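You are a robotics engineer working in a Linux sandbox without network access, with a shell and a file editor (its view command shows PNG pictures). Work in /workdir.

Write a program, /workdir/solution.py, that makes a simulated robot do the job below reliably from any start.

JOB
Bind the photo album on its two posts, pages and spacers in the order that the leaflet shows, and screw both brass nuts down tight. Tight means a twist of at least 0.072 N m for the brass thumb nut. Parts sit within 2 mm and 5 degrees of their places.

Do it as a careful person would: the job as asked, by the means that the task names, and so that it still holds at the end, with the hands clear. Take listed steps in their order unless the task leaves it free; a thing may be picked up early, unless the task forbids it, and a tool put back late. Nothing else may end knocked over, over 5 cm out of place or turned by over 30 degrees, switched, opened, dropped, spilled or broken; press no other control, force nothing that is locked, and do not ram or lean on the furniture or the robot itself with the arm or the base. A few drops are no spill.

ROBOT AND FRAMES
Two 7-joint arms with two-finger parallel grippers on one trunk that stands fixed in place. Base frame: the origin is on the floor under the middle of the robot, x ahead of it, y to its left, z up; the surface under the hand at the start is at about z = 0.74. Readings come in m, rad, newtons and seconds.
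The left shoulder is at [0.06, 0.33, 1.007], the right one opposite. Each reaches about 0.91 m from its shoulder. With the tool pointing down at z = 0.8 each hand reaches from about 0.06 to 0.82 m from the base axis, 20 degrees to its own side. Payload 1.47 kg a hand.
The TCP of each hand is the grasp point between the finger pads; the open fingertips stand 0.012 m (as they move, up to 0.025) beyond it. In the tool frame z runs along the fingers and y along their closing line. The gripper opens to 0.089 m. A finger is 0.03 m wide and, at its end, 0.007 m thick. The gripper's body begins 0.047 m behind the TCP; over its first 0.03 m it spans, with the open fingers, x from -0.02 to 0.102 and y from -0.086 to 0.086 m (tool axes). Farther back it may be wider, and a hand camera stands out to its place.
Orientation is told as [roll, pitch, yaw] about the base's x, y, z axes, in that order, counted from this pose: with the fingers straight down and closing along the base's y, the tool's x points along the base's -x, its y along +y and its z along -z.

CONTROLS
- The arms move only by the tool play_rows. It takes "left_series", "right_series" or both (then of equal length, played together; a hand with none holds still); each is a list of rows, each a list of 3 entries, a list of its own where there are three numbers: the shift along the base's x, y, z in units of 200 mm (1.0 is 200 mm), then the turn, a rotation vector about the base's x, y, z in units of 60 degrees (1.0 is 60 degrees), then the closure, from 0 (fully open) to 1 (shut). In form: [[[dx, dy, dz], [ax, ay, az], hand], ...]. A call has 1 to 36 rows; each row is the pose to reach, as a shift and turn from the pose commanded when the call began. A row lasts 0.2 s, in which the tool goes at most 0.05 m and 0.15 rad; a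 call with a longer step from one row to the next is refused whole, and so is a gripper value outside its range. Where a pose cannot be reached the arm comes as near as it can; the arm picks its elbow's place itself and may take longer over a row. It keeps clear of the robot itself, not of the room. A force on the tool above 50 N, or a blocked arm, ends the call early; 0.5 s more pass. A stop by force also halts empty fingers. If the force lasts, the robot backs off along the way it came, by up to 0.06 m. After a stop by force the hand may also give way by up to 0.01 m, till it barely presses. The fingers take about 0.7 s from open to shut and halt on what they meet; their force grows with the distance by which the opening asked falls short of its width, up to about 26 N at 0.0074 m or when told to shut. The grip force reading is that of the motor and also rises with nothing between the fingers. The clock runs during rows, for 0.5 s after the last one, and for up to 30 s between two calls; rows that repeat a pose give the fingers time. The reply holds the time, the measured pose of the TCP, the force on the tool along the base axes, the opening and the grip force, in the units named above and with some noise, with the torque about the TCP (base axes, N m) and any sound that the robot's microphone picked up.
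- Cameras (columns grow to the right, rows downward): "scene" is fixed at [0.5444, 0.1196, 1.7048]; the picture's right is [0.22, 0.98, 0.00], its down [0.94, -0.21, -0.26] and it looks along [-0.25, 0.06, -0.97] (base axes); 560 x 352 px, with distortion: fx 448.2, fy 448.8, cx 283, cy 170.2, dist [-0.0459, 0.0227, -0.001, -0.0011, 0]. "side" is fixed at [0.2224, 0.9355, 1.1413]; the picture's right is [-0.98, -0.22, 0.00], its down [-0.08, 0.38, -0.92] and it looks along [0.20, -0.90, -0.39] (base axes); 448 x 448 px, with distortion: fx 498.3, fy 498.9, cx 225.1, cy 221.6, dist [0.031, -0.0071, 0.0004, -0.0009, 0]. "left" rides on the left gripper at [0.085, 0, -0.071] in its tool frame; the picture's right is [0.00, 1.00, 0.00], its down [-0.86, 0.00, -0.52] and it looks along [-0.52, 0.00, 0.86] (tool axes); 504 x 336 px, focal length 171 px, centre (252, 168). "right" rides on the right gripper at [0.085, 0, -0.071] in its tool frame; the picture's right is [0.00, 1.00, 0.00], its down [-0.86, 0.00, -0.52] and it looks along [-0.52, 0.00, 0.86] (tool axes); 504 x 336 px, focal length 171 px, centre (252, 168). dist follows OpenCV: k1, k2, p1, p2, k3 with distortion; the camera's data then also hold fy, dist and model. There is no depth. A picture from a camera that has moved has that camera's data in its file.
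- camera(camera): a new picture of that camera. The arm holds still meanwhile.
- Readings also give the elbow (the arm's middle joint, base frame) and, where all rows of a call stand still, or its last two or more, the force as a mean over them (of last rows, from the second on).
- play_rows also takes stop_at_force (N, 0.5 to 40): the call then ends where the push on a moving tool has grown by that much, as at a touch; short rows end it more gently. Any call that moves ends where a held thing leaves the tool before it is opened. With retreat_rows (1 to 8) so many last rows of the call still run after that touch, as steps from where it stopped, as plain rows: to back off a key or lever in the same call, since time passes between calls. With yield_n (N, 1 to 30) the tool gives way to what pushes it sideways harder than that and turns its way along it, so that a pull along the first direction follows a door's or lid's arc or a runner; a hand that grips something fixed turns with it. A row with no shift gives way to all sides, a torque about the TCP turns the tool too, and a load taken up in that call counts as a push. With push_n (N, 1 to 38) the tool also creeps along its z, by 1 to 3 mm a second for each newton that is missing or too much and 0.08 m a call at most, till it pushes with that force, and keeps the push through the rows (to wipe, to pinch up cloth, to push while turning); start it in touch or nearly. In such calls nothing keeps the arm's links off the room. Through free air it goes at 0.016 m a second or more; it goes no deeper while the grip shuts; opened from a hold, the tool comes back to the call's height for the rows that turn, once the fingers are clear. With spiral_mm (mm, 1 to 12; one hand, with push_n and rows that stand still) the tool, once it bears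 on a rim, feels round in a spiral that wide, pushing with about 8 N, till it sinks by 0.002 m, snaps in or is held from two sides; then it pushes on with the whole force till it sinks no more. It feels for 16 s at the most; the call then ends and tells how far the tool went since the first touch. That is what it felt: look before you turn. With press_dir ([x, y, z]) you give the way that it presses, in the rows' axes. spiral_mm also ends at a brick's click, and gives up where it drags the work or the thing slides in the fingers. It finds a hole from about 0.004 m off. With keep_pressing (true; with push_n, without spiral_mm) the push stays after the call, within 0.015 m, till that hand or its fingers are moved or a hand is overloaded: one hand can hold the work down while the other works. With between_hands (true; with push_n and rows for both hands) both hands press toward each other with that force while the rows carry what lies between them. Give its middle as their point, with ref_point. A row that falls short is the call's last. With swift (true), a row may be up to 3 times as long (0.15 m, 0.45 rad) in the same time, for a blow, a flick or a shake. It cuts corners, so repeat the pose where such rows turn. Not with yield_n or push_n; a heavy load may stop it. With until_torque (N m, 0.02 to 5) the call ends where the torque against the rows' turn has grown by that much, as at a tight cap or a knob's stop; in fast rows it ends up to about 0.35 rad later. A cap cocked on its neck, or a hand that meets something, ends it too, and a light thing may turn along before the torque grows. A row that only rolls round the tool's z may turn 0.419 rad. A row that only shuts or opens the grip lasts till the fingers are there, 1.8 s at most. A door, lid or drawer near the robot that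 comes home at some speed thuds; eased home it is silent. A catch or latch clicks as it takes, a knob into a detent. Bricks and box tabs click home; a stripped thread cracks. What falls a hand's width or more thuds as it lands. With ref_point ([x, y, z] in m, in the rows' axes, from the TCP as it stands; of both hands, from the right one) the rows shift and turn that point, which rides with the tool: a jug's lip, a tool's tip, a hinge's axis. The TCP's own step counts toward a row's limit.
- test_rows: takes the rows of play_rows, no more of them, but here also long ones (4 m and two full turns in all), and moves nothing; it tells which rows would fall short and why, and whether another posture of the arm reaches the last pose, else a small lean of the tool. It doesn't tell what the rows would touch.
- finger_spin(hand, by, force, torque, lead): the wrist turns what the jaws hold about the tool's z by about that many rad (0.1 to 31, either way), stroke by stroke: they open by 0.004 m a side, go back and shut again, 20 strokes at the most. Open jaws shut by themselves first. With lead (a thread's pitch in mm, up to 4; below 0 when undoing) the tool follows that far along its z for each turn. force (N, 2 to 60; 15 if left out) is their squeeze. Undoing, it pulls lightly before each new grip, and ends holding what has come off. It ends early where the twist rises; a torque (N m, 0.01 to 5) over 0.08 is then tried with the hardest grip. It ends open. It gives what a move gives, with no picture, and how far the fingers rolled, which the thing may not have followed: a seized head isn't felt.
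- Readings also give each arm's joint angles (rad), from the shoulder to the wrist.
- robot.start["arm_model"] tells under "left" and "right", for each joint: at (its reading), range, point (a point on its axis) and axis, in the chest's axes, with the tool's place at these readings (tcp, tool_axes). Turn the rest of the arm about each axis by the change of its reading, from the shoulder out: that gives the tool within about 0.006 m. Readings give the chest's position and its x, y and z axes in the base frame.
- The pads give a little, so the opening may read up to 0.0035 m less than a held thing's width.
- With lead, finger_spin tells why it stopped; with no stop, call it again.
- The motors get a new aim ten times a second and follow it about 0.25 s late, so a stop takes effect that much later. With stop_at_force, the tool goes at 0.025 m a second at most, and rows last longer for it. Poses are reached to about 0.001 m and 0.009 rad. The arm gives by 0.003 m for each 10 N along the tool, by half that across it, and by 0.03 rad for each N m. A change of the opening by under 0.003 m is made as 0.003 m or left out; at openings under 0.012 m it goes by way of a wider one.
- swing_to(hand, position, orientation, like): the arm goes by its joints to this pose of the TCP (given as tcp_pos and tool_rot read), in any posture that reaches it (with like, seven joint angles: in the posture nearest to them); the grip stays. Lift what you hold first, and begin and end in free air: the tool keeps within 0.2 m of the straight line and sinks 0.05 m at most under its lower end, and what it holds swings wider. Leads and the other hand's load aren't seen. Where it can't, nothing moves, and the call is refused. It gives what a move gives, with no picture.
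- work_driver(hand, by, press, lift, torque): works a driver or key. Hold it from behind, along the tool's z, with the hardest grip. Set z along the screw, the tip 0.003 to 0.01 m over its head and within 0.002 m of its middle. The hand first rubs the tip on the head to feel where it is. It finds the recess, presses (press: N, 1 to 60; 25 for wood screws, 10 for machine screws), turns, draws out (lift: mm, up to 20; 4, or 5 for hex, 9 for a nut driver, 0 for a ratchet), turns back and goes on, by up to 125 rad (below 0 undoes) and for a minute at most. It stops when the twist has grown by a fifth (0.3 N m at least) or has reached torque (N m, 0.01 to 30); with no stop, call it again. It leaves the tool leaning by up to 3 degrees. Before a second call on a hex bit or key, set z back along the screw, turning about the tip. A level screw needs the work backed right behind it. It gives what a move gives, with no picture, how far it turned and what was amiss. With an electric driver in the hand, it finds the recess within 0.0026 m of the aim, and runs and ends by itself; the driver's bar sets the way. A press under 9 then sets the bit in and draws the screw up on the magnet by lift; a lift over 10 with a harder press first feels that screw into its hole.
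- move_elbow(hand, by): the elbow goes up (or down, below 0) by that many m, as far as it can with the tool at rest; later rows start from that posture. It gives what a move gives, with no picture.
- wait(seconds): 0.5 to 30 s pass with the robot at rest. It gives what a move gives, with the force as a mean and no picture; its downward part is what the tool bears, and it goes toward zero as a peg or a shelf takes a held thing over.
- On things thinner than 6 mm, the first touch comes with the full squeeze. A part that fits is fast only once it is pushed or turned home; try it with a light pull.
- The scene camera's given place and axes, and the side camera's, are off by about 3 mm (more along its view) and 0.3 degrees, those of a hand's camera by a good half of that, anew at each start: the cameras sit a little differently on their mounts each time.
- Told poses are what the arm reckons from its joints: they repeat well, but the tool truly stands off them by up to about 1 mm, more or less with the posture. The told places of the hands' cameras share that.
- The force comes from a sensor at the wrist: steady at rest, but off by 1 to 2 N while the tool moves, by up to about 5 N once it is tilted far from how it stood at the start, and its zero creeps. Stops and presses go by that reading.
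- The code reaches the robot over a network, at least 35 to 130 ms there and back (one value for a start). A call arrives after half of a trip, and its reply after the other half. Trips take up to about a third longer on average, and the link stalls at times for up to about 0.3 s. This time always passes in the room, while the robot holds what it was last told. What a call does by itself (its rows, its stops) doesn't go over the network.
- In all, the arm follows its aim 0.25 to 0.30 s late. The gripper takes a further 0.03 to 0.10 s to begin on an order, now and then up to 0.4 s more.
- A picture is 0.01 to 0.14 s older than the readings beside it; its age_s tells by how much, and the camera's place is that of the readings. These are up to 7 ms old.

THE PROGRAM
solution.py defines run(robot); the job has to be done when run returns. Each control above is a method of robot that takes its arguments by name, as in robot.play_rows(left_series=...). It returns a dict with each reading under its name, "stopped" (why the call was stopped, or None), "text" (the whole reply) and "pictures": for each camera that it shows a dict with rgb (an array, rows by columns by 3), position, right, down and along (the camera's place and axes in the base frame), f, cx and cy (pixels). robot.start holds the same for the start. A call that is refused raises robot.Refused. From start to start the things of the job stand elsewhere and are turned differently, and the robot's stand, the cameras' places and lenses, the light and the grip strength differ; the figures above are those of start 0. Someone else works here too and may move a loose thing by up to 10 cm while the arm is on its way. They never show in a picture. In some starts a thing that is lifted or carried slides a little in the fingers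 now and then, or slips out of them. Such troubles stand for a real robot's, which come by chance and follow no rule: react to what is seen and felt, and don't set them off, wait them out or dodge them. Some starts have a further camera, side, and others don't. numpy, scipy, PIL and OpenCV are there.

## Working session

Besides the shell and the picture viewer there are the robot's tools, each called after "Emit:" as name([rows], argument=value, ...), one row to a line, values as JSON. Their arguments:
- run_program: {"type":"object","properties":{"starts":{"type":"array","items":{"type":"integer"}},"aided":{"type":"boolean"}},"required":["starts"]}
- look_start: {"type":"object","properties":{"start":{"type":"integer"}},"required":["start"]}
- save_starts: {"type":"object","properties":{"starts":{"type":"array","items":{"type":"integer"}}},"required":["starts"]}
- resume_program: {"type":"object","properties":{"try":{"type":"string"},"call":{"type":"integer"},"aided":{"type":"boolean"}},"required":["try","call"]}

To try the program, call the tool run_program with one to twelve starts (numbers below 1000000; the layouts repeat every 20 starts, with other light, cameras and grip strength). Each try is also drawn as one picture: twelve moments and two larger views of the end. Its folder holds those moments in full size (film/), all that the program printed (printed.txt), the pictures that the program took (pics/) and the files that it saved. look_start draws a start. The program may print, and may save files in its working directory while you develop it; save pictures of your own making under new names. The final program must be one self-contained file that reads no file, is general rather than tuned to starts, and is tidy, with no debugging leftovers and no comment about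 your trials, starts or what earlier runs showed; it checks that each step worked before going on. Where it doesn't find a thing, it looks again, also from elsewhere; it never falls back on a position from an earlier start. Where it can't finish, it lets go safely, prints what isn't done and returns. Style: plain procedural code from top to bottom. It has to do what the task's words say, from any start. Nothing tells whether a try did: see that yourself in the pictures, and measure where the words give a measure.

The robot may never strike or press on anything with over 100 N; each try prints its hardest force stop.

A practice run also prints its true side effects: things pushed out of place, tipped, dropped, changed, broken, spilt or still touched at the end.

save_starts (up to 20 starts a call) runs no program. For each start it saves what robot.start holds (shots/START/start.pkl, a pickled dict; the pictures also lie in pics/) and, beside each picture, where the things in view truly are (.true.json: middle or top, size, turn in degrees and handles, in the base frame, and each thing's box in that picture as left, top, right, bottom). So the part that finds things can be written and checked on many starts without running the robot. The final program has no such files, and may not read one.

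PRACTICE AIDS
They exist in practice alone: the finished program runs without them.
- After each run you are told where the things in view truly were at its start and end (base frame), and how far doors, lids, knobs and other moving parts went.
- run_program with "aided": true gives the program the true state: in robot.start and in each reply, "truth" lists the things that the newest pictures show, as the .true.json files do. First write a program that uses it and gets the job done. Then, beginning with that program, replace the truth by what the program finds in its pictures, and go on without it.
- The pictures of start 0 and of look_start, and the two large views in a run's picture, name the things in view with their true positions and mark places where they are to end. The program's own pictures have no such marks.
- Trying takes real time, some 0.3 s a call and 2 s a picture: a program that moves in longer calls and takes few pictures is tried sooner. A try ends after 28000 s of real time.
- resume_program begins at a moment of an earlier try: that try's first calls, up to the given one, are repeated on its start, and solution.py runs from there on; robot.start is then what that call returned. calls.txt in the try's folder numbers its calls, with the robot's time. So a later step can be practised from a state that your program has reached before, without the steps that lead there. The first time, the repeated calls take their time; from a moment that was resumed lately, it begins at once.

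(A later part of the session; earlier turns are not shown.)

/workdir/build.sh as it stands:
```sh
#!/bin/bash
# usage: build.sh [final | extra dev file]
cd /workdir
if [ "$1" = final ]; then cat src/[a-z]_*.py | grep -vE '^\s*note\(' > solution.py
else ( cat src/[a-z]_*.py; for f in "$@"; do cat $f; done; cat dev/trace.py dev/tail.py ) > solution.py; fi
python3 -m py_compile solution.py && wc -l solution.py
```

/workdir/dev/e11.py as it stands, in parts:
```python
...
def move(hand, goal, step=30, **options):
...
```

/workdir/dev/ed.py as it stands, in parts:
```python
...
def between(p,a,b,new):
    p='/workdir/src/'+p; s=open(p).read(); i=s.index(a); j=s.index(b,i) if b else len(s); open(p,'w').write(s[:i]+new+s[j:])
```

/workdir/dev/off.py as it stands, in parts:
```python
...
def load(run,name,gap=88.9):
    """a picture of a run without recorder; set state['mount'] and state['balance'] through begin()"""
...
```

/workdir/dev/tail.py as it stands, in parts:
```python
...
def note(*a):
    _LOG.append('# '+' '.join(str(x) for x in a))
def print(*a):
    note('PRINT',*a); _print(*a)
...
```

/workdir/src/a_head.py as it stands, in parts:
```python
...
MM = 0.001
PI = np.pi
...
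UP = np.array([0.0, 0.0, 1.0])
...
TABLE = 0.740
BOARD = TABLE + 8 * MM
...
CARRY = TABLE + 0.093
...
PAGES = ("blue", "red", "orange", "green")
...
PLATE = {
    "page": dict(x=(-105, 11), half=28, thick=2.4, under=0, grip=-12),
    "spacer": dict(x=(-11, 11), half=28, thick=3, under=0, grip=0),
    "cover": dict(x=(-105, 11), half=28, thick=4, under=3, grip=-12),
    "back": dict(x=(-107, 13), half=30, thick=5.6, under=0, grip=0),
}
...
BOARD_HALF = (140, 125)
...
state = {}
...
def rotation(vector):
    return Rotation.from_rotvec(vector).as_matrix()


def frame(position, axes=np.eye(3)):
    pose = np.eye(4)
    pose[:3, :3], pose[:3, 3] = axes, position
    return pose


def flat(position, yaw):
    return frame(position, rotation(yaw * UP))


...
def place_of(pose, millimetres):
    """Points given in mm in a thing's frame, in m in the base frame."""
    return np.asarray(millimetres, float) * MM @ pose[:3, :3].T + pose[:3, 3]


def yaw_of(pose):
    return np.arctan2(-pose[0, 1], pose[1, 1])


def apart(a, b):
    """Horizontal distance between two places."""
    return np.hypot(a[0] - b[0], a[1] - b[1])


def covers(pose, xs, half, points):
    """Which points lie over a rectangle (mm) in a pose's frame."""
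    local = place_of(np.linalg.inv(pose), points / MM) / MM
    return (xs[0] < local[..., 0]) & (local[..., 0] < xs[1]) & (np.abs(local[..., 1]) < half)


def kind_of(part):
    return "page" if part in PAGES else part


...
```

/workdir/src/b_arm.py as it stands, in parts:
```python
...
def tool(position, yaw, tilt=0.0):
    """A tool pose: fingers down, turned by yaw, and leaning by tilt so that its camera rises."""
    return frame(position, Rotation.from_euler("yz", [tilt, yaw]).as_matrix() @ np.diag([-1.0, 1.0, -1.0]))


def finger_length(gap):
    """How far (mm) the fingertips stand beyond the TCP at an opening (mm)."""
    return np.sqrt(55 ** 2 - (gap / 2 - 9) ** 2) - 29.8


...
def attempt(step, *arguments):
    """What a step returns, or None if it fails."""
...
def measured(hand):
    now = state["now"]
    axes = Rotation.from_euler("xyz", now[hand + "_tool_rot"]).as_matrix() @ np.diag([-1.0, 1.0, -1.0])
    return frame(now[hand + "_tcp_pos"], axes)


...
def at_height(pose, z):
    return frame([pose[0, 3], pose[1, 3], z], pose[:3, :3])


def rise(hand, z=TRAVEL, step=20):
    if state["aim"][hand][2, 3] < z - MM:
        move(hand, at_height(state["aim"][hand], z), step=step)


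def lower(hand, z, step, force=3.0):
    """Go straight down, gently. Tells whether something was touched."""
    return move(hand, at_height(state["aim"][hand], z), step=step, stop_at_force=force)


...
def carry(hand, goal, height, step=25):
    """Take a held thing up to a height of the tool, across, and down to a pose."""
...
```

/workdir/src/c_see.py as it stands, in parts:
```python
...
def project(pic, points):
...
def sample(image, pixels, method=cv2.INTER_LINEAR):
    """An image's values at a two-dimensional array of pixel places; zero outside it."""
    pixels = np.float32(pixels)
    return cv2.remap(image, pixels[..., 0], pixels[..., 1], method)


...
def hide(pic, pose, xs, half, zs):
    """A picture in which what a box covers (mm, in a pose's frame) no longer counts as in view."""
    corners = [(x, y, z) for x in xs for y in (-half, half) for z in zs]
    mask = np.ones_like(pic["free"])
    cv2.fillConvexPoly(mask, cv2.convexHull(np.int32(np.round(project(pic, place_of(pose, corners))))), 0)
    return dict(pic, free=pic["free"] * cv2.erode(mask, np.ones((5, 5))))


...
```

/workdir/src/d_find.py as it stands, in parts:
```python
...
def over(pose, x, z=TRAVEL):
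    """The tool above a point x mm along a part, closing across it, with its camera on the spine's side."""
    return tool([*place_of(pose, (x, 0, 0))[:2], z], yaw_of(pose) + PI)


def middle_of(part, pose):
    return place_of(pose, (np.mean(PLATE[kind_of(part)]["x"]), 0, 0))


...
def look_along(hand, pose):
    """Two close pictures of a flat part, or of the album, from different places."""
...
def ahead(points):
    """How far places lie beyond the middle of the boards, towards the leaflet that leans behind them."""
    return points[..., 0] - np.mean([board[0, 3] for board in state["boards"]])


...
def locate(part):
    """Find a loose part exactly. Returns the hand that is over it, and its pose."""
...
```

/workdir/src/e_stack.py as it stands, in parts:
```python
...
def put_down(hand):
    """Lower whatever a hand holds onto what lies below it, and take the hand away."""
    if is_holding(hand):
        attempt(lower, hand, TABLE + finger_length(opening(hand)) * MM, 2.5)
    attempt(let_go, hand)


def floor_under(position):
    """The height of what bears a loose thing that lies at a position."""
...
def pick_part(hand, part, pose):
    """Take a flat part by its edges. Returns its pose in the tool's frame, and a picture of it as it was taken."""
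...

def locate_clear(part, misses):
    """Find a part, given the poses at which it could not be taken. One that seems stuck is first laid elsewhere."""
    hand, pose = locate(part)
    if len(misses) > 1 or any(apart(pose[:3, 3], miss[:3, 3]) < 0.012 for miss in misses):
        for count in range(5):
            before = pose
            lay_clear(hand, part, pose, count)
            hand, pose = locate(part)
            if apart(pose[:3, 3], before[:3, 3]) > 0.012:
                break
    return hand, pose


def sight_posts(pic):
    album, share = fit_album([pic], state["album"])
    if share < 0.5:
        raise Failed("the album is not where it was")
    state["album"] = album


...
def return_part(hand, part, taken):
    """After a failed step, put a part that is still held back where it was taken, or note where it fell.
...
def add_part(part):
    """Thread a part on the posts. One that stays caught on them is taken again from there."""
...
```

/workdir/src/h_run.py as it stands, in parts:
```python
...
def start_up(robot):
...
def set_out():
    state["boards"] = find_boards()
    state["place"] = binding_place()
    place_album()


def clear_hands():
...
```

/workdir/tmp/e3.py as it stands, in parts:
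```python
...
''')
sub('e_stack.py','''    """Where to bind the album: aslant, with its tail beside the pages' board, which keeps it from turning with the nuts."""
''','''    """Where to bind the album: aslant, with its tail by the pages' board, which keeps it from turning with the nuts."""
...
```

```bash
cd /workdir; cat dev/trace.py dev/tail.py; for f in dev/e9.py dev/e10.py dev/e11.py dev/e12.py; do echo "## $f"; cat $f; done; cat dev/ed.py
```

```text
TRACE=['locate','is_seated','find_on_posts','thread_on','centre_on','fit_album','calibrate','grasp','fit_held','find_part','fit_nut','find_board','examine_nut','pick_nut','loose_nuts','hole_depth','binding_place','put_on_post','droop','nut_lift','shows_posts','measure_album','find_album','spin']


# ======== development recorder ========
import pickle, traceback, time
np.set_printoptions(precision=2, suppress=True, linewidth=200)
_NAME={'blue':'lake page','red':'poppies page','orange':'sunset page','green':'daisies page','spacer':'spacer strip','cover':'album cover','back':'album back'}
_PICS=[]; _LOG=[]; _print=print
def note(*a):
    _LOG.append('# '+' '.join(str(x) for x in a))
def print(*a):
    note('PRINT',*a); _print(*a)
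def _brief(r,h):
    return f"p{(np.array(r[h+'_tcp_pos'])*1e3).round(1).tolist()} r{r[h+'_tool_rot']} F{r[h+'_ft_force']} T{r[h+'_wrist_torque']} w{r[h+'_width']*1e3:.1f} g{r[h+'_grasp_force']} j3={r[h+'_joint angles'][2]:.2f} j7={r[h+'_joint angles'][6]:.2f}"
class _Proxy:
    def __init__(s,robot): s._r=robot; s.start=robot.start; s.Refused=robot.Refused; s.n=0
    def __getattr__(s,name):
        def call(**k):
            import sys
            f=sys._getframe(1); chain=[]
            while f and len(chain)<6:
                if f.f_code.co_name not in ('command','play','run','<listcomp>','<genexpr>','wrapped'): chain.append(f.f_code.co_name)
                if f.f_code.co_name=='run': break
                f=f.f_back
            tag='<'.join(chain)
            s.n+=1
            try: r=getattr(s._r,name)(**k)
            except Exception as e:
                _LOG.append(f'{s.n} {name} {tag} REFUSED {e}'); raise
            r0=r; r={**state['now'],**r}
            if name=='camera' and not _PICS: _LOG.append(str(list(r0))+r0['text'][:600])
            h=k.get('hand') or ('left' if 'left_series' in k else 'right' if 'right_series' in k else None)
            opts={a:b for a,b in k.items() if not a.endswith('_series') and a not in ('hand','like','position','orientation')}
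            line=f"{s.n} t{r['clock']:.1f} {name} {tag} {opts or ''}"
            if h: line+=f" {h[0].upper()} "+_brief(r,h)
            if name=='play_rows' and not r['stopped']:
                g=state['aim'][h][:3,3]+np.array(k[h+'_series'][-1][0])*0.2; line+=f" E{((np.array(r[h+'_tcp_pos'])-g)*1e3).round(1).tolist()}"
            if name=='camera':
                line+=f" PIC{len(_PICS)}"
                _PICS.append(dict(tag=f"{s.n} {tag}",cam=k['camera'],pic=r['pictures'][k['camera']],state={a:b for a,b in r.items() if a!='pictures'},
                    mount=dict(state.get('mount',{})),balance=dict(state.get('balance',{})),album=state.get('album'),stack=list(state.get('stack',[]))))
            if r['stopped']: line+=' STOP:'+r['stopped'][:160]
            _LOG.append(line)
            if name!='camera':
                for l in r['text'].split('\n'):
                    if l.strip() and not l.startswith(('left_','right_','chest','clock','stops so','left joints','right joints')) and not (r['stopped'] and r['stopped'][:30] in l): _LOG.append('      > '+l[:400])
            return r0
        return call
def true_poses(part):
    tr=state['now'].get('truth') or []
    out=[]
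    for t in tr:
        if t['name']==_NAME.get(part,'brass thumb nut'):
            off={'page':52,'spacer':0,'cover':47,'back':47}.get(kind_of(part),0)
            T=flat(t['centre'],np.radians(t['yaw']+90)); out.append((flat(place_of(T,(off,0,0)),yaw_of(T)),t))
    return out
def lean_of(pose): return np.arccos(np.clip(abs(pose[2, 2]), 0, 1))
def _show(p): return f"{(p[:3,3]*1e3).round(1).tolist()} yaw {np.degrees(yaw_of(p)):.1f} lean {np.degrees(lean_of(p)):.1f}"
def _fmt(x):
    if isinstance(x,np.ndarray) and x.shape==(4,4): return _show(x)
    if isinstance(x,(tuple,list)): return '('+', '.join(_fmt(y) for y in x)+')'
    if isinstance(x,dict): return 'pic' if 'rgb' in x else '{'+', '.join(f'{a}: {_fmt(b)}' for a,b in x.items())+'}'
    if isinstance(x,(float,np.floating)): return f'{x:.4g}'
    if isinstance(x,np.ndarray): return str(x.round(4).tolist()) if x.size<10 else 'array'
    return str(x)[:40]
def _trace(name):
    fn=globals().get(name)
    if not fn: return
    def wrapped(*a,**k):
        try: r=fn(*a,**k)
        except Failed as e:
            note(name,[x for x in a if isinstance(x,str)],'FAILED',e); raise
        parts=[x for x in a if isinstance(x,str) and x in _NAME] or (['nut'] if 'nut' in name else ['back'] if 'album' in name else [])
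        p=r[0] if isinstance(r,tuple) and len(r) else r
        extra=''
        if parts and isinstance(p,np.ndarray) and p.shape==(4,4) and true_poses(parts[0]):
            T,t=min(true_poses(parts[0]),key=lambda q: apart(q[0][:3,3],p[:3,3]))
            extra=f" | true {_show(T)} tilt {t['tilt']}"
        note(name,[x for x in a if isinstance(x,str)],'->',_fmt(r)+extra)
        return r
    globals()[name]=wrapped
for _n in TRACE: _trace(_n)
_run=run
def run(robot):
    t0=time.process_time()
    try: _run(_Proxy(robot))
    except Exception:
        _LOG.append(traceback.format_exc()); _print(traceback.format_exc()[-1200:])
    _print('clock %.0f cpu %.0f pics %d'%(state['now']['clock'],time.process_time()-t0,len(_PICS)))
    open('log.txt','w').write('\n'.join(_LOG)+'\n')
    pickle.dump(_PICS,open('pics.pkl','wb'))
## dev/e9.py


# ---- stress test: let things go at a random point of a carry
import sys as _sys
_rng=None; _plan={}
_move=move
def move(hand, goal, step=30, **options):
    global _rng
    if _rng is None: _rng=np.random.default_rng(int(abs(state["now"]["left_tcp_pos"][0])*1e5+abs(state["now"]["right_tcp_pos"][1])*1e4)+_SEED)
    names=[]; f=_sys._getframe(1)
    while f: names.append(f.f_code.co_name); f=f.f_back
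    job=[n for n in names if n in ('thread_on','put_on_post','move_album')]
    start=state["aim"][hand]
    if job and is_holding(hand) and not options and 'grasp' not in names and 'let_go' not in names and job[0] in _JOBS:
        key=(job[0],len(state["stack"]),tuple(state["posts"].values()))
        way=np.linalg.norm(goal[:3,3]-start[:3,3])
        if key not in _plan: _plan[key]=_rng.uniform(0.3,6.8 if job[0]!='move_album' else 3.5)
        if _plan[key] is not None:
            cost=way/(step*MM)*0.2+0.3
            if cost>_plan[key]:
                share=_plan[key]/cost; _plan[key]=None
                _move(hand, blend(start,goal,share), step)
                gap=state["gap"][hand]; set_gap(hand,opening(hand)+4); set_gap(hand,gap)
                note("DROP",key,_show(np.linalg.inv(state["album"])@measured(hand)),names[:3])
                raise Failed("test drop")
            _plan[key]-=cost
    return _move(hand, goal, step, **options)
_SEED=3; _JOBS=("put_on_post","move_album")
## dev/e10.py


# ---- stress test: drop one part again and again, and take it again
_C=[0]; _lay=lay_clear
def lay_clear(*a):
    _C[0]+=1; return _lay(*a)
def run(robot):
    start_up(robot)
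    rng=np.random.default_rng(int(abs(state["now"]["left_tcp_pos"][0])*1e5+abs(state["now"]["right_tcp_pos"][1])*1e4)+_SEED)
    set_out()
    part=_PARTS[rng.integers(len(_PARTS))]
    res=[]; home=None
    for trial in range(_N):
        missed=[]; tries=''
        for k in range(3):
            _C[0]=0; hand,pose=locate_clear(part,missed); tries+='R'*_C[0]
            missed=missed[-1:]+[pose]
            try:
                hold,pic=pick_part(hand,part,pose); missed=[]; tries+='o'; break
            except Failed as e:
                print(e); tries+='x'
                return_part(hand,part,state["aim"][hand])
        res.append(tries); note("TRIAL",trial,tries)
        if missed: break
        if home is None: home=state["aim"][hand]
        state["taken"].append(pose)
        goal=blend(at_height(home,0.83),over(state["album"],-52,0.83),rng.uniform(0.1,0.8))
        goal=tool(goal[:3,3]+[*rng.uniform(-0.012,0.012,2),0],yaw_of(goal))
        goal[2,3]=TABLE+(CARRY_CLEAR+18)*MM
        try:
            carry(hand,goal,goal[2,3])
            set_gap(hand,opening(hand)+4); set_gap(hand,48)
        except Failed as e: print(e)
        return_part(hand,part,home)
    print(part,' '.join(res))
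    clear_hands()
_SEED=1; _N=9; _PARTS=("blue","orange","green","red","spacer","spacer","cover","cover")
## dev/e11.py


# ---- stress test: drop each nut twice, mostly over the album
import sys as _sys
_rng=None; _count={}; _left=[None]
_move=move; _pop=put_on_post
def put_on_post(hold, side):
    global _rng
    if _rng is None: _rng=np.random.default_rng(int(abs(state["now"]["left_tcp_pos"][0])*1e5+abs(state["now"]["right_tcp_pos"][1])*1e4)+_SEED)
    _count[side]=_count.get(side,0)+1
    _left[0]=(_rng.integers(2,7),_rng.uniform(0.3,1)) if _count[side]<=2 else None
    try: return _pop(hold, side)
    finally: _left[0]=None
def move(hand, goal, step=30, **options):
    if _left[0] and hand=='right' and not options and is_holding(hand):
        k,share=_left[0]; _left[0]=(k-1,share)
        if k<=1:
            _left[0]=None
            _move(hand, blend(state["aim"][hand],goal,share), step)
            gap=state["gap"][hand]; set_gap(hand,opening(hand)+4); set_gap(hand,gap)
            note("DROP",_show(np.linalg.inv(state["album"])@measured(hand)))
            raise Failed("test drop")
    return _move(hand, goal, step, **options)
_SEED=0
## dev/e12.py


# ---- perception only: find every thing, touch nothing
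_N=[0]; _survey=survey; _fp=find_part; _T=[]
def survey(shift):
    _N[0]+=1; return _survey(shift)
def find_part(*a):
    r=_fp(*a); _T.append(r is not None); return r
def run(robot):
    start_up(robot)
    state["boards"]=find_boards(); state["place"]=binding_place()
    out=[]
    for part in ("back",)+ORDER:
        _T.clear(); hand,pose=locate(part)
        T,t=min(true_poses(part),key=lambda q: apart(q[0][:3,3],pose[:3,3]))
        dy=np.degrees(wrap(yaw_of(pose)-yaw_of(T)))
        if part=='spacer': dy=(dy+90)%180-90
        e=apart(T[:3,3],pose[:3,3])*1e3; z=(pose[2,3]-(TABLE if part=='back' else RIBS))*1e3
        if e>2.5 or abs(dy)>2 or abs(z)>2.5 or len(_T)>1: out.append(f"{part} e{e:.1f} yaw{dy:.1f} z{z:.1f} tries{len(_T)}")
        state["taken"].append(pose)
        if part=='back': state["album"]=pose
    for k in range(2):
        hand,nut,pics=locate_nut(); state["nuts"].pop(0)
        T,t=min(true_poses('nut'),key=lambda q: apart(q[0][:3,3],nut[:3,3]))
        e=np.linalg.norm(T[:3,3]-nut[:3,3])*1e3; tilt=np.degrees(np.arccos(nut[2,2]))
        if e>2.5 or abs(tilt-t['tilt'])>10: out.append(f"nut e{e:.1f} tilt {tilt:.0f} true {t['tilt']}")
    print('surveys',_N[0],out)
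def sub(p,old,new,count=1):
    p='/workdir/src/'+p; s=open(p).read(); assert s.count(old)>=1,(p,old); open(p,'w').write(s.replace(old,new,count))
def between(p,a,b,new):
    p='/workdir/src/'+p; s=open(p).read(); i=s.index(a); j=s.index(b,i) if b else len(s); open(p,'w').write(s[:i]+new+s[j:])
```

```bash
cd /workdir; sed -n 1,135p src/c_see.py; grep -n "^def " src/c_see.py src/f_nutsee.py src/g_nuts.py
```

```text
# ---------------------------------------------------------------- pictures

def project(pic, points):
    offset = np.asarray(points, float) - pic["position"]
    depth = np.maximum(offset @ pic["along"], 1e-3)
    x, y = np.clip(offset @ pic["right"] / depth, -4, 4), np.clip(offset @ pic["down"] / depth, -4, 4)
    if "dist" in pic:
        k1, k2, p1, p2, k3 = pic["dist"]
        r = x * x + y * y
        gain = 1 + k1 * r + k2 * r ** 2 + k3 * r ** 3
        x, y = x * gain + 2 * p1 * x * y + p2 * (r + 2 * x * x), y * gain + p1 * (r + 2 * y * y) + 2 * p2 * x * y
    return np.stack([pic["f"] * x + pic["cx"] - 0.5, pic.get("fy", pic["f"]) * y + pic["cy"] - 0.5], -1)


def sample(image, pixels, method=cv2.INTER_LINEAR):
    """An image's values at a two-dimensional array of pixel places; zero outside it."""
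    pixels = np.float32(pixels)
    return cv2.remap(image, pixels[..., 0], pixels[..., 1], method)


def grid(centre, half, z, cell):
    """A level grid of points about a centre; rows run along y and columns along x."""
    x, y = (centre[k] + np.arange(-half[k], half[k], cell) for k in (0, 1))
    return np.stack(np.broadcast_arrays(x[None, :], y[:, None], z), -1)


def free_view(pic, pose, gap):
    """A mask of the pixels of a hand's picture that its own gripper does not hide."""
    mask = np.ones(pic["rgb"].shape[:2], np.float32)
    mask[292:] = 0
    tip, inner = finger_length(gap), gap / 2
    for side in (1, -1):
        for near, far in (((inner - 0.3, inner + 9, tip), (inner - 0.3, inner + 15, tip - 36)),
                          ((inner - 2, inner + 22, tip - 28), (20, 75, -45))):
            corners = [(x, side * y, z) for *ys, z in (near, far) for y in ys for x in (-16, 17)]
            cv2.fillConvexPoly(mask, cv2.convexHull(np.int32(np.round(project(pic, place_of(pose, corners))))), 0)
    return cv2.erode(mask, np.ones((3, 3)))


def white_balance(pic):
    """Gains that give the table, the commonest pale surface in the work area, its grey-green."""
    colours = sample(pic["image"], project(pic, grid((0.48, 0.1), (0.16, 0.6), TABLE, 5 * MM))).reshape(-1, 3)
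    pale = (colours.min(1) > 45) & (colours.max(1) < 245) & (np.ptp(colours, axis=1) < 0.3 * colours.max(1))
    colours = colours[pale]
    if len(colours) < 100:
        return np.ones(3)
    greenness = colours[:, 1] / colours[:, 0]
    table = np.median(colours[greenness > np.median(greenness)], 0)
    return table.mean() / table * [0.985, 1.06, 0.955]


def prepare(camera, reply):
    """A reply's picture with its camera's place corrected, a mask of the free view, and hue and saturation."""
    pic = dict(reply["pictures"][camera], camera=camera, like={})
    pic["image"] = np.float32(pic["rgb"])
    pic["free"] = np.ones(pic["rgb"].shape[:2], np.float32)
    if camera in HANDS:
        pic["tool"] = measured(camera)
        pic["position"] = pic["position"] + pic["tool"][:3, :3] @ state["mount"].get(camera, np.zeros(3))
        pic["free"] = free_view(pic, pic["tool"], opening(camera))
    if camera not in state["balance"]:
        state["balance"][camera] = white_balance(pic)
    balanced = cv2.GaussianBlur(pic["image"], (0, 0), 0.6) * np.float32(state["balance"][camera] / 255)
    pic["hsv"] = cv2.cvtColor(balanced, cv2.COLOR_RGB2HSV)
    return pic


def look(camera):
    return prepare(camera, command("camera", camera=camera))


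def likeness(pic, colour):
    """For each pixel, from 0 to 1, how well it matches one of the COLOURS."""
    if colour not in pic["like"]:
        hue, saturation, value = np.moveaxis(pic["hsv"], 2, 0)
        middle, spread, low, high = COLOURS[colour]
        terms = (2 - np.abs((hue - middle + 180) % 360 - 180) / spread * 1.5, (saturation - low) / 0.08 + 0.5,
                 (high - saturation) / 0.08 + 0.5, (value - 0.04) / 0.05)
        pic["like"][colour] = np.float32(np.prod(np.clip(terms, 0, 1), 0))
    return pic["like"][colour]


# ---------------------------------------------------------------- finding things roughly: templates

def template(part):
    """Patches (colour, x range, y range, weight) in a part's frame; a perfect match scores about 1."""
    plate, colour = PLATE[kind_of(part)], colour_of(part)
    (tail, head), half = plate["x"], plate["half"]
    if part in PAGES:
        tail = STRIP_END + 1
    patches = [(colour, tail + 1, head - 1, 1 - half, half - 1, 0.7 if part in PAGES else 1.0),
               (colour, head + 1.5, head + 6, -half, half, -0.25),
               (colour, tail, head, half + 1.5, half + 6, -0.25), (colour, tail, head, -half - 6, -half - 1.5, -0.25)]
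    if part in PAGES:
        return patches + [(colour, -114, -106, TAB[part] - 5, TAB[part] + 5, 0.2), ("plain", -99, -27, -22, 22, -0.25),
                          ("plain", -26, -22.5, -25, 25, 0.15), ("plain", -100, -26, 23, 26, 0.05),
                          ("plain", -100, -26, -26, -23, 0.05)]
    patches.append((colour, tail - 6, tail - 1.5, -half, half, -0.25))
    if part == "cover":
        patches += [("pink", -50, -38, -7, 7, 0.2), ("teal", -84, -72, -19, 19, -0.4)]
    if part == "back":
        patches += [("pink", -60, -34, -7, 7, -0.6), ("plain", -84, -10, -19, 19, -1.0)]
    return patches


def match(pic, patches, points, yaws):
    """The best score, and its yaw, of a template laid at each point of a grid."""
    cell = (points[0, 1, 0] - points[0, 0, 0]) / MM
    pixels = project(pic, points)
    free = sample(pic["free"], pixels)
    size = int(np.hypot(np.abs([p[1:3] for p in patches]).max(), np.abs([p[3:5] for p in patches]).max()) / cell) + 1
    steps = np.arange(-size, size + 1) * cell
    layers = {name: sample(likeness(pic, name), pixels) * free for name in {p[0] for p in patches}}
    scores = np.zeros((len(yaws),) + free.shape, np.float32)
    for score, yaw in zip(scores, yaws):
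        x = steps[None, :] * np.cos(yaw) + steps[:, None] * np.sin(yaw)
        y = steps[:, None] * np.cos(yaw) - steps[None, :] * np.sin(yaw)
        for name, values in layers.items():
            kernel = np.zeros(x.shape, np.float32)
            for _, x0, x1, y0, y1, weight in (p for p in patches if p[0] == name):
                inside = (np.clip(np.minimum(x - x0, x1 - x) / cell + 0.5, 0, 1)
                          * np.clip(np.minimum(y - y0, y1 - y) / cell + 0.5, 0, 1))
                kernel += weight * inside / inside.sum()
            score += cv2.filter2D(values, -1, kernel, borderType=cv2.BORDER_CONSTANT)
    return scores.max(0), np.asarray(yaws)[scores.argmax(0)]


def search(pic, part, z, centre=(0.48, 0.1), half=(0.3, 0.56), cell=2.5 * MM, yaws=None):
    """The likeliest poses of a part that lies at height z, each with its score, the best first."""
    if yaws is None:
        yaws = np.radians(np.arange(-90, 90, 7.5) if part in ("spacer", "back") else np.arange(-180, 180, 7.5))
    points = grid(centre, half, z + PLATE[kind_of(part)]["thick"] * MM, cell)
    score, yaw = match(pic, template(part), points, yaws)
    found = []
    while len(found) < 5 and score.max() > 0.35:
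src/c_see.py:3:def project(pic, points):
src/c_see.py:15:def sample(image, pixels, method=cv2.INTER_LINEAR):
src/c_see.py:21:def grid(centre, half, z, cell):
src/c_see.py:27:def free_view(pic, pose, gap):
src/c_see.py:40:def white_balance(pic):
src/c_see.py:52:def prepare(camera, reply):
src/c_see.py:68:def look(camera):
src/c_see.py:72:def likeness(pic, colour):
src/c_see.py:85:def template(part):
src/c_see.py:106:def match(pic, patches, points, yaws):
src/c_see.py:128:def search(pic, part, z, centre=(0.48, 0.1), half=(0.3, 0.56), cell=2.5 * MM, yaws=None):
src/c_see.py:144:def line(a, b, outward, count):
src/c_see.py:151:def arc(centre, radius, angles):
src/c_see.py:156:def plate_edges(part, eye):
src/c_see.py:173:def hole_edges(part):
src/c_see.py:178:def post_edges(eye, bottom, side):
src/c_see.py:189:def nut_edges(eye, face=False):
src/c_see.py:209:def eye_of(pic, pose):
src/c_see.py:214:def project_edges(pic, pose, edges):
src/c_see.py:223:def contrast(pic, pose, edges_from):
src/c_see.py:230:def find_edges(pic, pose, edges, span, colour):
src/c_see.py:250:def fit(pics, pose, edges_from, spread, spans, colour=None):
src/c_see.py:278:def calibrate(hand, pic):
src/c_see.py:293:def hide(pic, pose, xs, half, zs):
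src/c_see.py:301:def part_edges(part, eye):
src/c_see.py:307:def fit_plate(pics, part, pose, spread):
src/c_see.py:316:def fit_held(pic, part, hold, spread):
src/c_see.py:326:def droop(before, after, hold):
src/c_see.py:340:def stack_height(parts):
src/c_see.py:345:def nut_seat(side):
src/c_see.py:350:def album_edges(eye):
src/c_see.py:361:def fit_album(pics, pose):
src/f_nutsee.py:3:def nut_spots(pic, least, centre=(0.48, 0.1), half=(0.3, 0.56)):
src/f_nutsee.py:21:def is_lying(nut):
src/f_nutsee.py:25:def lying_nut(position, heading):
src/f_nutsee.py:30:def nut_view(position, yaw):
src/f_nutsee.py:37:def hole_depth(pic, nut):
src/f_nutsee.py:44:def fit_nut(pics, spot):
src/f_nutsee.py:64:def open_end_down(hand, nut, pics):
src/f_nutsee.py:78:def examine_nut(hand, spot):
src/f_nutsee.py:99:def loose_nuts(least):
src/f_nutsee.py:105:def locate_nut():
src/g_nuts.py:3:def clutter(pics, goal, floor):
src/g_nuts.py:15:def nut_grips(nut):
src/g_nuts.py:31:def pick_nut(hand, nut, pics):
src/g_nuts.py:45:def set_nut_down(hand, tilt):
src/g_nuts.py:63:def withdraw(hand):
src/g_nuts.py:69:def release_nut(hand):
src/g_nuts.py:82:def fetch_nut():
src/g_nuts.py:101:def fit_held_nut(pic, hold):
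src/g_nuts.py:110:def put_on_post(hold, side):
src/g_nuts.py:147:def spin(by, torque, force, z):
src/g_nuts.py:161:def screwing_height(lift):
src/g_nuts.py:166:def run_down(lift):
src/g_nuts.py:178:def nut_lift(side):
src/g_nuts.py:194:def take_anew(side, lift):
src/g_nuts.py:201:def add_nut(side):
src/g_nuts.py:225:def tighten(side):
```

```bash
cd /workdir; python3 - <<'E'
import json,glob,numpy as np
fs=sorted(glob.glob('shots/*/pics/*scene.true.json')+glob.glob('shots/*/*scene.true.json'))
print(len(fs))
for f in fs[:20]:
    T=json.load(open(f)); T=T if isinstance(T,list) else T.get('things',T)
    d={}
    for t in T: d.setdefault(t['name'],[]).append(t)
    out=[]
    for bn,names in (('album page board',['lake page','poppies page','sunset page','daisies page']),('album cover board',['album cover','spacer strip'])):
        if bn not in d: continue
        b=d[bn][0]; a=np.radians((b['yaw']+45)%90-45); R=np.array([[np.cos(a),np.sin(a)],[-np.sin(a),np.cos(a)]])
        for n in names:
            for t in d.get(n,[]):
                p=R@(np.array(t['centre'][:2])-b['centre'][:2])*1e3
                out.append(f"{n[:3]}({p[0]:.0f},{p[1]:.0f},{(t['yaw']-np.degrees(a)+90+180)%360-180:.0f})")
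    print(f.split('/')[1],' '.join(out))
E
```

```text
20
0 lak(63,-55,0) pop(-73,55,0) sun(63,55,0) dai(-73,-55,0) alb(45,-55,0) spa(90,60,0) spa(35,60,0) spa(-20,60,0)
1 lak(63,-55,0) pop(-73,55,0) sun(63,55,0) dai(-73,-55,0) alb(45,-55,0) spa(89,60,0) spa(34,60,0) spa(-21,60,0)
10 lak(63,-55,0) pop(-72,55,0) sun(64,55,0) dai(-73,-55,0) alb(45,-55,0) spa(90,60,0) spa(35,60,0) spa(-20,60,0)
11 lak(63,-55,0) pop(-73,55,0) sun(63,55,0) dai(-73,-55,0) alb(45,-55,0) spa(90,60,0) spa(35,60,0) spa(-20,60,0)
12 lak(63,-55,0) pop(-73,55,0) sun(63,55,0) dai(-73,-55,0) alb(45,-54,0) spa(90,60,0) spa(35,60,0) spa(-20,60,0)
13 lak(63,-55,0) pop(-73,55,0) sun(63,55,0) dai(-73,-55,0) alb(45,-55,0) spa(90,60,0) spa(35,60,0) spa(-20,60,0)
14 lak(63,-55,0) pop(-73,55,0) sun(63,55,0) dai(-73,-55,0) alb(45,-55,0) spa(90,60,0) spa(35,60,0) spa(-20,60,0)
15 lak(63,-55,0) pop(-73,55,0) sun(63,55,0) dai(-73,-55,0) alb(45,-55,0) spa(90,60,0) spa(35,60,0) spa(-20,60,0)
16 lak(63,-55,0) pop(-73,55,0) sun(63,55,0) dai(-73,-55,0) alb(45,-55,0) spa(90,60,0) spa(35,60,0) spa(-20,60,0)
17 lak(63,-55,0) pop(-73,55,0) sun(63,55,0) dai(-73,-55,0) alb(45,-55,0) spa(90,60,0) spa(35,60,0) spa(-20,60,0)
18 lak(63,-55,0) pop(-73,55,0) sun(63,55,0) dai(-73,-55,0) alb(45,-54,0) spa(90,61,0) spa(35,60,0) spa(-20,60,0)
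19 lak(63,-55,0) pop(-73,55,0) sun(63,55,0) dai(-73,-55,0) alb(45,-55,0) spa(90,60,0) spa(35,60,0) spa(-20,60,0)
2 lak(63,-55,0) pop(-73,55,0) sun(63,55,0) dai(-73,-55,0) alb(45,-55,0) spa(90,60,0) spa(35,60,0) spa(-20,60,0)
3 lak(63,-55,0) pop(-73,55,0) sun(63,55,0) dai(-73,-55,0) alb(45,-55,0) spa(89,61,0) spa(34,60,0) spa(-21,60,0)
4 lak(63,-55,0) pop(-73,55,0) sun(63,55,0) dai(-73,-55,0) alb(45,-54,0) spa(89,62,0) spa(34,61,0) spa(-21,61,0)
5 lak(63,-55,0) pop(-73,55,0) sun(63,55,0) dai(-73,-55,0) alb(44,-55,0) spa(90,60,0) spa(35,60,0) spa(-20,60,0)
6 lak(63,-55,0) pop(-73,55,0) sun(63,55,0) dai(-73,-55,0) alb(45,-55,0) spa(90,60,0) spa(35,60,0) spa(-20,60,0)
7 lak(63,-55,0) pop(-73,55,0) sun(63,55,0) dai(-73,-55,0) alb(45,-54,0) spa(90,60,0) spa(35,60,0) spa(-20,60,0)
8 lak(63,-55,0) pop(-73,55,0) sun(63,55,0) dai(-73,-55,0) alb(45,-55,0) spa(90,60,0) spa(35,60,0) spa(-20,60,0)
9 lak(63,-55,0) pop(-73,55,0) sun(63,55,0) dai(-73,-55,0) alb(45,-55,0) spa(90,60,0) spa(35,60,0) spa(-20,60,0)
```

```bash
cd /workdir; sed -n 1,45p src/g_nuts.py; sed -n 278,300p src/c_see.py; cat runs/048_start5020/pics/351_left.json | head -c 600
```

```text
# ---------------------------------------------------------------- picking up the nuts

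def clutter(pics, goal, floor):
    """The share of the fingertips' footprint at a tool pose in which something rises above the floor."""
    tips = [[(x, side * y, 0) for x in range(-16, 17, 2)] for y in range(10, 23, 3) for side in (1, -1)]
    points = place_of(at_height(goal, floor + 8 * MM), tips)
    blocked = np.min([sample(pic["hsv"][..., 1], project(pic, points)) for pic in pics], 0) > 0.33
    if floor < BOARD - 4 * MM:
        for board in state["boards"]:
            blocked |= covers(board, (-BOARD_HALF[0], BOARD_HALF[0]), BOARD_HALF[1], points)
    xs, half = ((-120, 20), 37) if floor < RIBS + 4 * MM else ((-5, 5), POST_Y + 5)
    return blocked.mean() + 3 * covers(state["album"], xs, half, points).mean()


def nut_grips(nut):
    """Ways to take a nut: its cost, the tool's yaw, the nut's place along the tool's x (mm) and its width (mm).

    A nut that is to be tipped is held at the fingers' edge, which then goes down first; a lying one with its
    hole to that side. The costlier ways only serve to get it out of a tight place.
    """
    yaws = PI + np.arange(-12, 12) * PI / 12
    if is_lying(nut):
        yaw = np.arctan2(nut[1, 2], nut[0, 2]) + PI
        return ([(0, yaw + aside, -9, 14.5) for aside in (0, 0.12, -0.12)]
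                + [(0.05, yaw + turn * PI / 2, x, NUT_HEIGHT) for turn in (1, -1) for x in (0, 8, -8)]
                + [(0.05, yaw + turn, x, 14.5) for turn in (0, PI) for x in (0, 8, -8)])
    best = 0 if nut[2, 2] > 0 else -8
    return [(0.05 * (x != best) + 0.004 * abs(yaw - PI), yaw, x, 14.5) for yaw in yaws for x in (0, 8, -8)]


def pick_nut(hand, nut, pics):
    """Take a nut where the fingers have room. Returns its pose in the tool's frame."""
    floor = nut[2, 3] - NUT_MIDDLE * MM
    ways = []
    for cost, yaw, x, width in nut_grips(nut):
        goal = tool([*nut[:2, 3], floor + (finger_length(width) + 2.5) * MM], yaw) @ frame([-x * MM, 0, 0])
        cost += 5 * max(ahead(place_of(goal, GRIPPER)).max() - 0.21, 0)
        ways.append((cost + clutter(pics, goal, floor) + 9 * (abs(wrist_angle(hand, goal)) > 2.95), goal, width))
    _, goal, width = min(ways, key=lambda way: way[0])
    grasp(hand, goal, width, 9, spare=8)
    state["nuts"].pop(0)
    return np.linalg.inv(measured(hand)) @ nut


def set_nut_down(hand, tilt):
def calibrate(hand, pic):
    """Find how the camera sits on its mount from where it sees the open fingers."""
    edges = np.vstack([edge for side in (1, -1) for edge in (
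        line((14.6, side * 52.3, 9.5), (14.6, side * 52.3, -3), (0, side, 0), 10),
        line((10.6, side * 44.8, 11.05), (-11.8, side * 44.8, 11.05), (0, -side, 0), 14),
        line((-14.8, side * 44.8, 8), (-14.8, side * 44.8, -17), (0, -side, 0), 12),
        line((14.6, side * 47.3, 11.05), (14.6, side * 51.3, 11.05), (0, 0, 1), 3))])
    nominal = frame(pic["position"], pic["tool"][:3, :3]) @ frame([-0.085, 0, 0.071])
    whole = dict(pic, free=np.ones_like(pic["free"]))
    fingers, share = fit([whole], nominal, lambda eye: edges, (3, 3, 3, 0, 0, 0), (7, 5, 3, 2, 1.5, 1.5))
    if share > 0.75:
        state["mount"][hand] = -(np.linalg.inv(nominal) @ fingers)[:3, 3]
    return share > 0.75


def hide(pic, pose, xs, half, zs):
    """A picture in which what a box covers (mm, in a pose's frame) no longer counts as in view."""
    corners = [(x, y, z) for x in xs for y in (-half, half) for z in zs]
    mask = np.ones_like(pic["free"])
    cv2.fillConvexPoly(mask, cv2.convexHull(np.int32(np.round(project(pic, place_of(pose, corners))))), 0)
    return dict(pic, free=pic["free"] * cv2.erode(mask, np.ones((5, 5))))


{"position": [0.5016, 0.3757, 0.9099], "right": [-0.132, -0.9912, 0.0004], "down": [-0.8478, 0.1131, 0.5181], "along": [-0.5136, 0.0681, -0.8553], "f": 170.7, "cx": 252.0, "cy": 168.0, "age_s": 0.131}
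```

```bash
cd /workdir; cp -r src src_v4; python3 - <<'E'
import sys; sys.path.insert(0,'dev')
from ed import *
between('e_stack.py','def locate_clear(part, misses):','def sight_posts(pic):','''def on_board(points, inset=0):
    """Which points lie over a board, by at least inset mm."""
    x, y = np.subtract(BOARD_HALF, inset)
    return np.any([covers(board, (-x, x), y, points) for board in state["boards"]], 0)


def way_out(pics, part, pose, floor):
    """The shift over bare ground that best makes room for the fingers beside a part that lies on a floor."""
    plate, middle, level = PLATE[kind_of(part)], middle_of(part, pose), at_height(pose, floor + 7 * MM)
    (tail, head), half = plate["x"], plate["half"]
    pics = [hide(pic, pose, (tail - 12 * (part in PAGES), head), half, (-plate["under"], plate["thick"])) for pic in pics]
    body = place_of(level, [[(x, y, 0) for x in range(tail + 3, head - 2, 2)] for y in range(3 - half, half - 2, 2)])
    beside = place_of(level, [[(plate["grip"] + x, side * (half + y), 0) for x in range(-20, 21, 2)]
                              for y in range(3, 16, 2) for side in (1, -1)])

    def crowding(points):
        coloured = np.max([sample(pic["hsv"][..., 1] * pic["free"], project(pic, points)) for pic in pics], 0) > 0.33
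        return np.mean(coloured | (on_board(points) & (floor == TABLE)))

    ways = [(crowding(beside) - 0.03, np.zeros(3))]
    for angle in yaw_of(state["boards"][0]) + np.arange(24) * PI / 12:
        for distance in np.arange(0.015, 0.04 if floor == TABLE else 0.13, 0.005):
            shift = distance * rotation(angle * UP)[:, 0]
            borne = ahead(middle + shift) > -0.16 if floor == TABLE else on_board(middle + shift, 15)
            if not borne or crowding(body + shift) > crowding(body) + 0.01:
                break
            ways.append((crowding(beside + shift) + distance, shift))
    note("way_out", round(ways[0][0], 3), len(ways), [(round(c, 3), (s * 1e3).round()) for c, s in sorted(ways, key=lambda w: w[0])[:3]])
    return min(ways, key=lambda way: way[0])[1]


def slide_clear(hand, part, pose):
    """Draw a part that lies flat and hemmed in to a freer place, under the fingertips. Tells whether it was tried."""
    floor = floor_under(pose[:3, 3])
    if floor not in (TABLE, BOARD) or max(pose[2, 3], middle_of(part, pose)[2]) > floor + 5 * MM:
        return False
    shift = way_out(look_along(hand, pose), part, pose, floor)
    if not shift.any():
        return False
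    plate, gap = PLATE[kind_of(part)], 14
    z = floor + (plate["thick"] + finger_length(gap)) * MM
    spot = pose @ flat([np.mean(plate["x"]) * MM, 0, 0], -np.copysign(PI / 2, yaw_of(pose)) * (part == "spacer"))
    state["gap"][hand] = gap
    move(hand, over(spot, 0))
    move(hand, over(spot, 0, z + 0.012), step=15)
    if lower(hand, z - 0.005, 2):
        move(hand, frame(shift) @ state["aim"][hand], step=5, push_n=PUSH)
    state["aim"][hand] = measured(hand)
    rise(hand)
    state["lost"][part] = frame(shift) @ pose
    return True


def locate_clear(part, misses):
    """Find a part, given the poses at which it could not be taken. One that seems stuck is first moved elsewhere."""
    hand, pose = locate(part)
    if len(misses) > 1 or any(apart(pose[:3, 3], miss[:3, 3]) < 0.012 for miss in misses):
        for count in range(5):
            before = pose
            if count % 2 or not attempt(slide_clear, hand, part, pose):
                lay_clear(hand, part, pose, count)
            hand, pose = locate(part)
            if apart(pose[:3, 3], before[:3, 3]) > 0.012:
                break
    return hand, pose


''')
E
cat > dev/e13.py <<'E'


# ---- stress test: lay a part in tight places, and take it again
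PUSH=3
_C=[0,0]; _lay=lay_clear; _slide=slide_clear
def lay_clear(*a):
    _C[0]+=1; return _lay(*a)
def slide_clear(*a):
    r=_slide(*a); _C[1]+=bool(r); note("SLID",r); return r
_CASES={0:("orange",0,[(85,-9,4),(100,10,-2),(110,100,0),(110,-156,0),(50,0,9)]),
        1:("cover",1,[(100,-9,0),(60,-101,1),(110,156,0)]),
        2:("spacer",0,[(60,10,0),(90,-28,90),(100,-155,0),(60,-138,90)])}
def run(robot):
    start_up(robot)
    set_out()
    part,which,spots=_CASES[_PICK(state)]
    if which==0: add_part("blue")
    res=[]
    for spot in spots+[None]:
        missed=[]; tries=''
        for k in range(4):
            _C[:]=0,0; hand,pose=locate_clear(part,missed); tries+='R'*_C[0]+'S'*_C[1]
            missed=missed[-1:]+[pose]
            try:
                hold,pic=pick_part(hand,part,pose); missed=[]; tries+='o'; break
            except Failed as e:
                print(e); tries+='x'
                return_part(hand,part,state["aim"][hand])
        res.append(tries); note("TRIAL",tries)
        if missed or spot is None: break
        state["taken"].append(pose)
        target=state["boards"][which]@flat([spot[0]*MM,spot[1]*MM,0],np.radians(spot[2]))
        goal=at_height(target@np.linalg.inv(hold),TABLE+0.05)
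        goal=tool(goal[:3,3],yaw_of(goal))
        try:
            carry(hand,goal,CARRY)
        except Failed as e: print(e)
        put_down(hand)
        state["lost"][part]=target
    print(part,' '.join(res))
    put_down(hand); clear_hands()
_PICK=lambda s: int(abs(s["robot"].start["left_tcp_pos"][0])*1e4)%3
E
python3 - <<'E'
import pickle,glob
for k in range(20):
    s=pickle.load(open(f'/workdir/shots/{k}/start.pkl','rb')); print(k,int(abs(s["left_tcp_pos"][0])*1e4)%3,end='; ')
E
./build.sh dev/e13.py
```

```text
0 1; 1 2; 2 1; 3 1; 4 0; 5 1; 6 1; 7 0; 8 1; 9 1; 10 0; 11 1; 12 0; 13 2; 14 2; 15 1; 16 2; 17 1; 18 1; 19 1; 1827 solution.py
```

Emit:
run_program(starts=[4,2,1], aided=true)

```text
start 4: the program ran to its end; ended at 703 s after 517 calls; force stops 0; side effects: none; picture: runs/049_start4/film.png
truly, at the start (base frame, m): album back middle [0.567, 0.129, 0.76], turned -54.0 degrees; lake page middle [0.603, 0.28, 0.759], turned -90.0 degrees; spacer strip middle [0.644, -0.026, 0.757], turned -91.0 degrees; poppies page middle [0.467, 0.39, 0.759], turned -90.0 degrees; spacer strip middle [0.589, -0.026, 0.757], turned -91.0 degrees; sunset page middle [0.603, 0.39, 0.759], turned -90.0 degrees; spacer strip middle [0.534, -0.025, 0.757], turned -91.0 degrees; daisies page middle [0.467, 0.28, 0.759], turned -90.0 degrees; album cover middle [0.598, -0.141, 0.756], turned -91.0 degrees; brass thumb nut middle [0.403, -0.121, 0.747], turned -81.0 degrees; brass thumb nut middle [0.475, -0.07, 0.754], turned -179.0 degrees; album cover board middle [0.554, -0.086, 0.748], turned -91.0 degrees; album page board middle [0.54, 0.335, 0.748], turned -90.0 degrees; cardboard base middle [0.55, -0.3, 0.745], turned 95.0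 degrees; photo album leaflet middle [0.855, 0.218, 0.873], turned -103.0 degrees
truly, at the end (base frame, m): album back middle [0.459, 0.157, 0.76], turned -111.0 degrees; lake page middle [0.454, 0.159, 0.749], turned -111.0 degrees; spacer strip middle [0.644, -0.026, 0.757], turned -91.0 degrees; poppies page middle [0.466, 0.394, 0.759], turned -93.0 degrees; spacer strip middle [0.589, -0.026, 0.757], turned -91.0 degrees; sunset page middle [0.597, 0.431, 0.751], turned -89.0 degrees; spacer strip middle [0.534, -0.025, 0.757], turned -91.0 degrees; daisies page middle [0.467, 0.276, 0.759], turned -89.0 degrees; album cover middle [0.598, -0.141, 0.756], turned -91.0 degrees; brass thumb nut middle [0.403, -0.121, 0.747], turned -81.0 degrees; brass thumb nut middle [0.475, -0.07, 0.754], turned -179.0 degrees; cardboard base middle [0.55, -0.3, 0.745], turned 95.0 degrees; album page board middle [0.541, 0.331, 0.748], turned -90.0 degrees; album cover board middle [0.554, -0.086, 0.748], turned -91.0 degrees
the fingers came down on something
the fingers came down on something
the fingers came down on something
The orange: the fingers missed what they were to take.
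The orange: the fingers missed what they were to take.
the fingers came down on something
The orange: the fingers missed what they were to take.
The orange: the fingers missed what they were to take.
the fingers came down on something
The orange: the fingers missed what they were to take.
The orange: the fingers missed what they were to take.
the fingers came down on something
orange o xRSo xRSo xRRSSSxRRSSSxRRSSSx
clock 703 cpu 65 pics 107

start 2: the program ran to its end; ended at 490 s after 360 calls; force stops 0; side effects: none; picture: runs/049_start2/film.png
truly, at the start (base frame, m): album back middle [0.516, 0.128, 0.76], turned 28.0 degrees; lake page middle [0.553, 0.28, 0.759], turned -90.0 degrees; spacer strip middle [0.58, -0.025, 0.757], turned -90.0 degrees; poppies page middle [0.417, 0.39, 0.759], turned -90.0 degrees; spacer strip middle [0.525, -0.025, 0.757], turned -90.0 degrees; sunset page middle [0.553, 0.39, 0.759], turned -90.0 degrees; spacer strip middle [0.47, -0.025, 0.757], turned -90.0 degrees; daisies page middle [0.417, 0.28, 0.759], turned -90.0 degrees; album cover middle [0.535, -0.14, 0.756], turned -90.0 degrees; brass thumb nut middle [0.621, 0.036, 0.754], turned -89.0 degrees; brass thumb nut middle [0.328, -0.087, 0.746], turned 35.0 degrees; cardboard base middle [0.457, -0.292, 0.745], turned 95.0 degrees; album cover board middle [0.49, -0.085, 0.748], turned -90.0 degrees; album page board middle [0.49, 0.335, 0.748], turned -90.0 degrees; photo album leaflet middle [0.817, 0.067, 0.873], turned -106.0 degrees
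truly, at the end (base frame, m): album back middle [0.41, 0.156, 0.76], turned -110.0 degrees; lake page middle [0.553, 0.28, 0.759], turned -90.0 degrees; spacer strip middle [0.582, -0.034, 0.757], turned -93.0 degrees; poppies page middle [0.417, 0.39, 0.759], turned -90.0 degrees; spacer strip middle [0.516, -0.027, 0.755], turned -89.0 degrees; sunset page middle [0.553, 0.39, 0.759], turned -90.0 degrees; spacer strip middle [0.487, -0.027, 0.754], turned -102.0 degrees; daisies page middle [0.417, 0.28, 0.759], turned -90.0 degrees; album cover middle [0.545, -0.098, 0.75], turned -90.0 degrees; brass thumb nut middle [0.622, 0.033, 0.754], turned -89.0 degrees; brass thumb nut middle [0.328, -0.087, 0.746], turned 35.0 degrees; cardboard base middle [0.457, -0.292, 0.745], turned 95.0 degrees; album page board middle [0.49, 0.335, 0.748], turned -90.0 degrees; album cover board middle [0.491, -0.088, 0.748], turned -90.0 degrees
the fingers came down on something
The cover: the fingers missed what they were to take.
The cover: the fingers missed what they were to take.
the fingers came down on something
The cover: the fingers missed what they were to take.
The cover: the fingers missed what they were to take.
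the fingers came down on something
The cover: the fingers missed what they were to take.
The cover: the fingers missed what they were to take.
the fingers came down on something
cover o xRRSSSxRRSSSxRRSSSx
clock 490 cpu 46 pics 76

start 1: the program ran to its end; ended at 805 s after 524 calls; force stops 0; side effects: none; picture: runs/049_start1/film.png
truly, at the start (base frame, m): album back middle [0.465, 0.07, 0.76], turned 167.0 degrees; lake page middle [0.503, 0.23, 0.759], turned -90.0 degrees; spacer strip middle [0.535, -0.077, 0.757], turned -90.0 degrees; poppies page middle [0.367, 0.34, 0.759], turned -90.0 degrees; spacer strip middle [0.48, -0.077, 0.757], turned -90.0 degrees; sunset page middle [0.503, 0.34, 0.759], turned -90.0 degrees; spacer strip middle [0.425, -0.077, 0.757], turned -90.0 degrees; daisies page middle [0.367, 0.23, 0.759], turned -90.0 degrees; album cover middle [0.491, -0.192, 0.756], turned -90.0 degrees; brass thumb nut middle [0.337, -0.159, 0.754], turned 176.0 degrees; brass thumb nut middle [0.372, -0.239, 0.754], turned 34.0 degrees; cardboard base middle [0.426, -0.345, 0.745], turned 91.0 degrees; album page board middle [0.44, 0.285, 0.748], turned -90.0 degrees; album cover board middle [0.446, -0.137, 0.748], turned -90.0 degrees; photo album leaflet middle [0.744, 0.009, 0.873], turned -99.0 degrees
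truly, at the end (base frame, m): album back middle [0.359, 0.108, 0.76], turned -110.0 degrees; lake page middle [0.355, 0.11, 0.749], turned -110.0 degrees; spacer strip middle [0.5, 0.147, 0.741], turned 0.0 degrees; poppies page middle [0.368, 0.338, 0.759], turned -90.0 degrees; spacer strip middle [0.525, 0.221, 0.759], turned -10.0 degrees; sunset page middle [0.504, 0.338, 0.759], turned -90.0 degrees; spacer strip middle [0.49, 0.247, 0.757], turned -91.0 degrees; daisies page middle [0.368, 0.228, 0.759], turned -90.0 degrees; album cover middle [0.491, -0.192, 0.756], turned -90.0 degrees; brass thumb nut middle [0.337, -0.159, 0.754], turned 176.0 degrees; brass thumb nut middle [0.372, -0.239, 0.754], turned 34.0 degrees; cardboard base middle [0.426, -0.345, 0.745], turned 91.0 degrees; album cover board middle [0.446, -0.137, 0.748], turned -90.0 degrees; album page board middle [0.441, 0.283, 0.748], turned -90.0 degrees
the right arm fell short
Trying another way, as the right arm fell short.
the right arm fell short
Trying another way, as the right arm fell short.
the fingers came down on something
The spacer: the fingers missed what they were to take.
The spacer: the fingers missed what they were to take.
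the fingers came down on something
The spacer: the fingers missed what they were to take.
The spacer: the fingers missed what they were to take.
the fingers came down on something
The spacer: the fingers missed what they were to take.
The spacer: the fingers missed what they were to take.
the fingers came down on something
The spacer: the fingers missed what they were to take.
The spacer: the fingers missed what they were to take.
the fingers came down on something
spacer o o o xRRSSSo xRRSSSxRRSSSxRRSSSx
clock 805 cpu 28 pics 104
```

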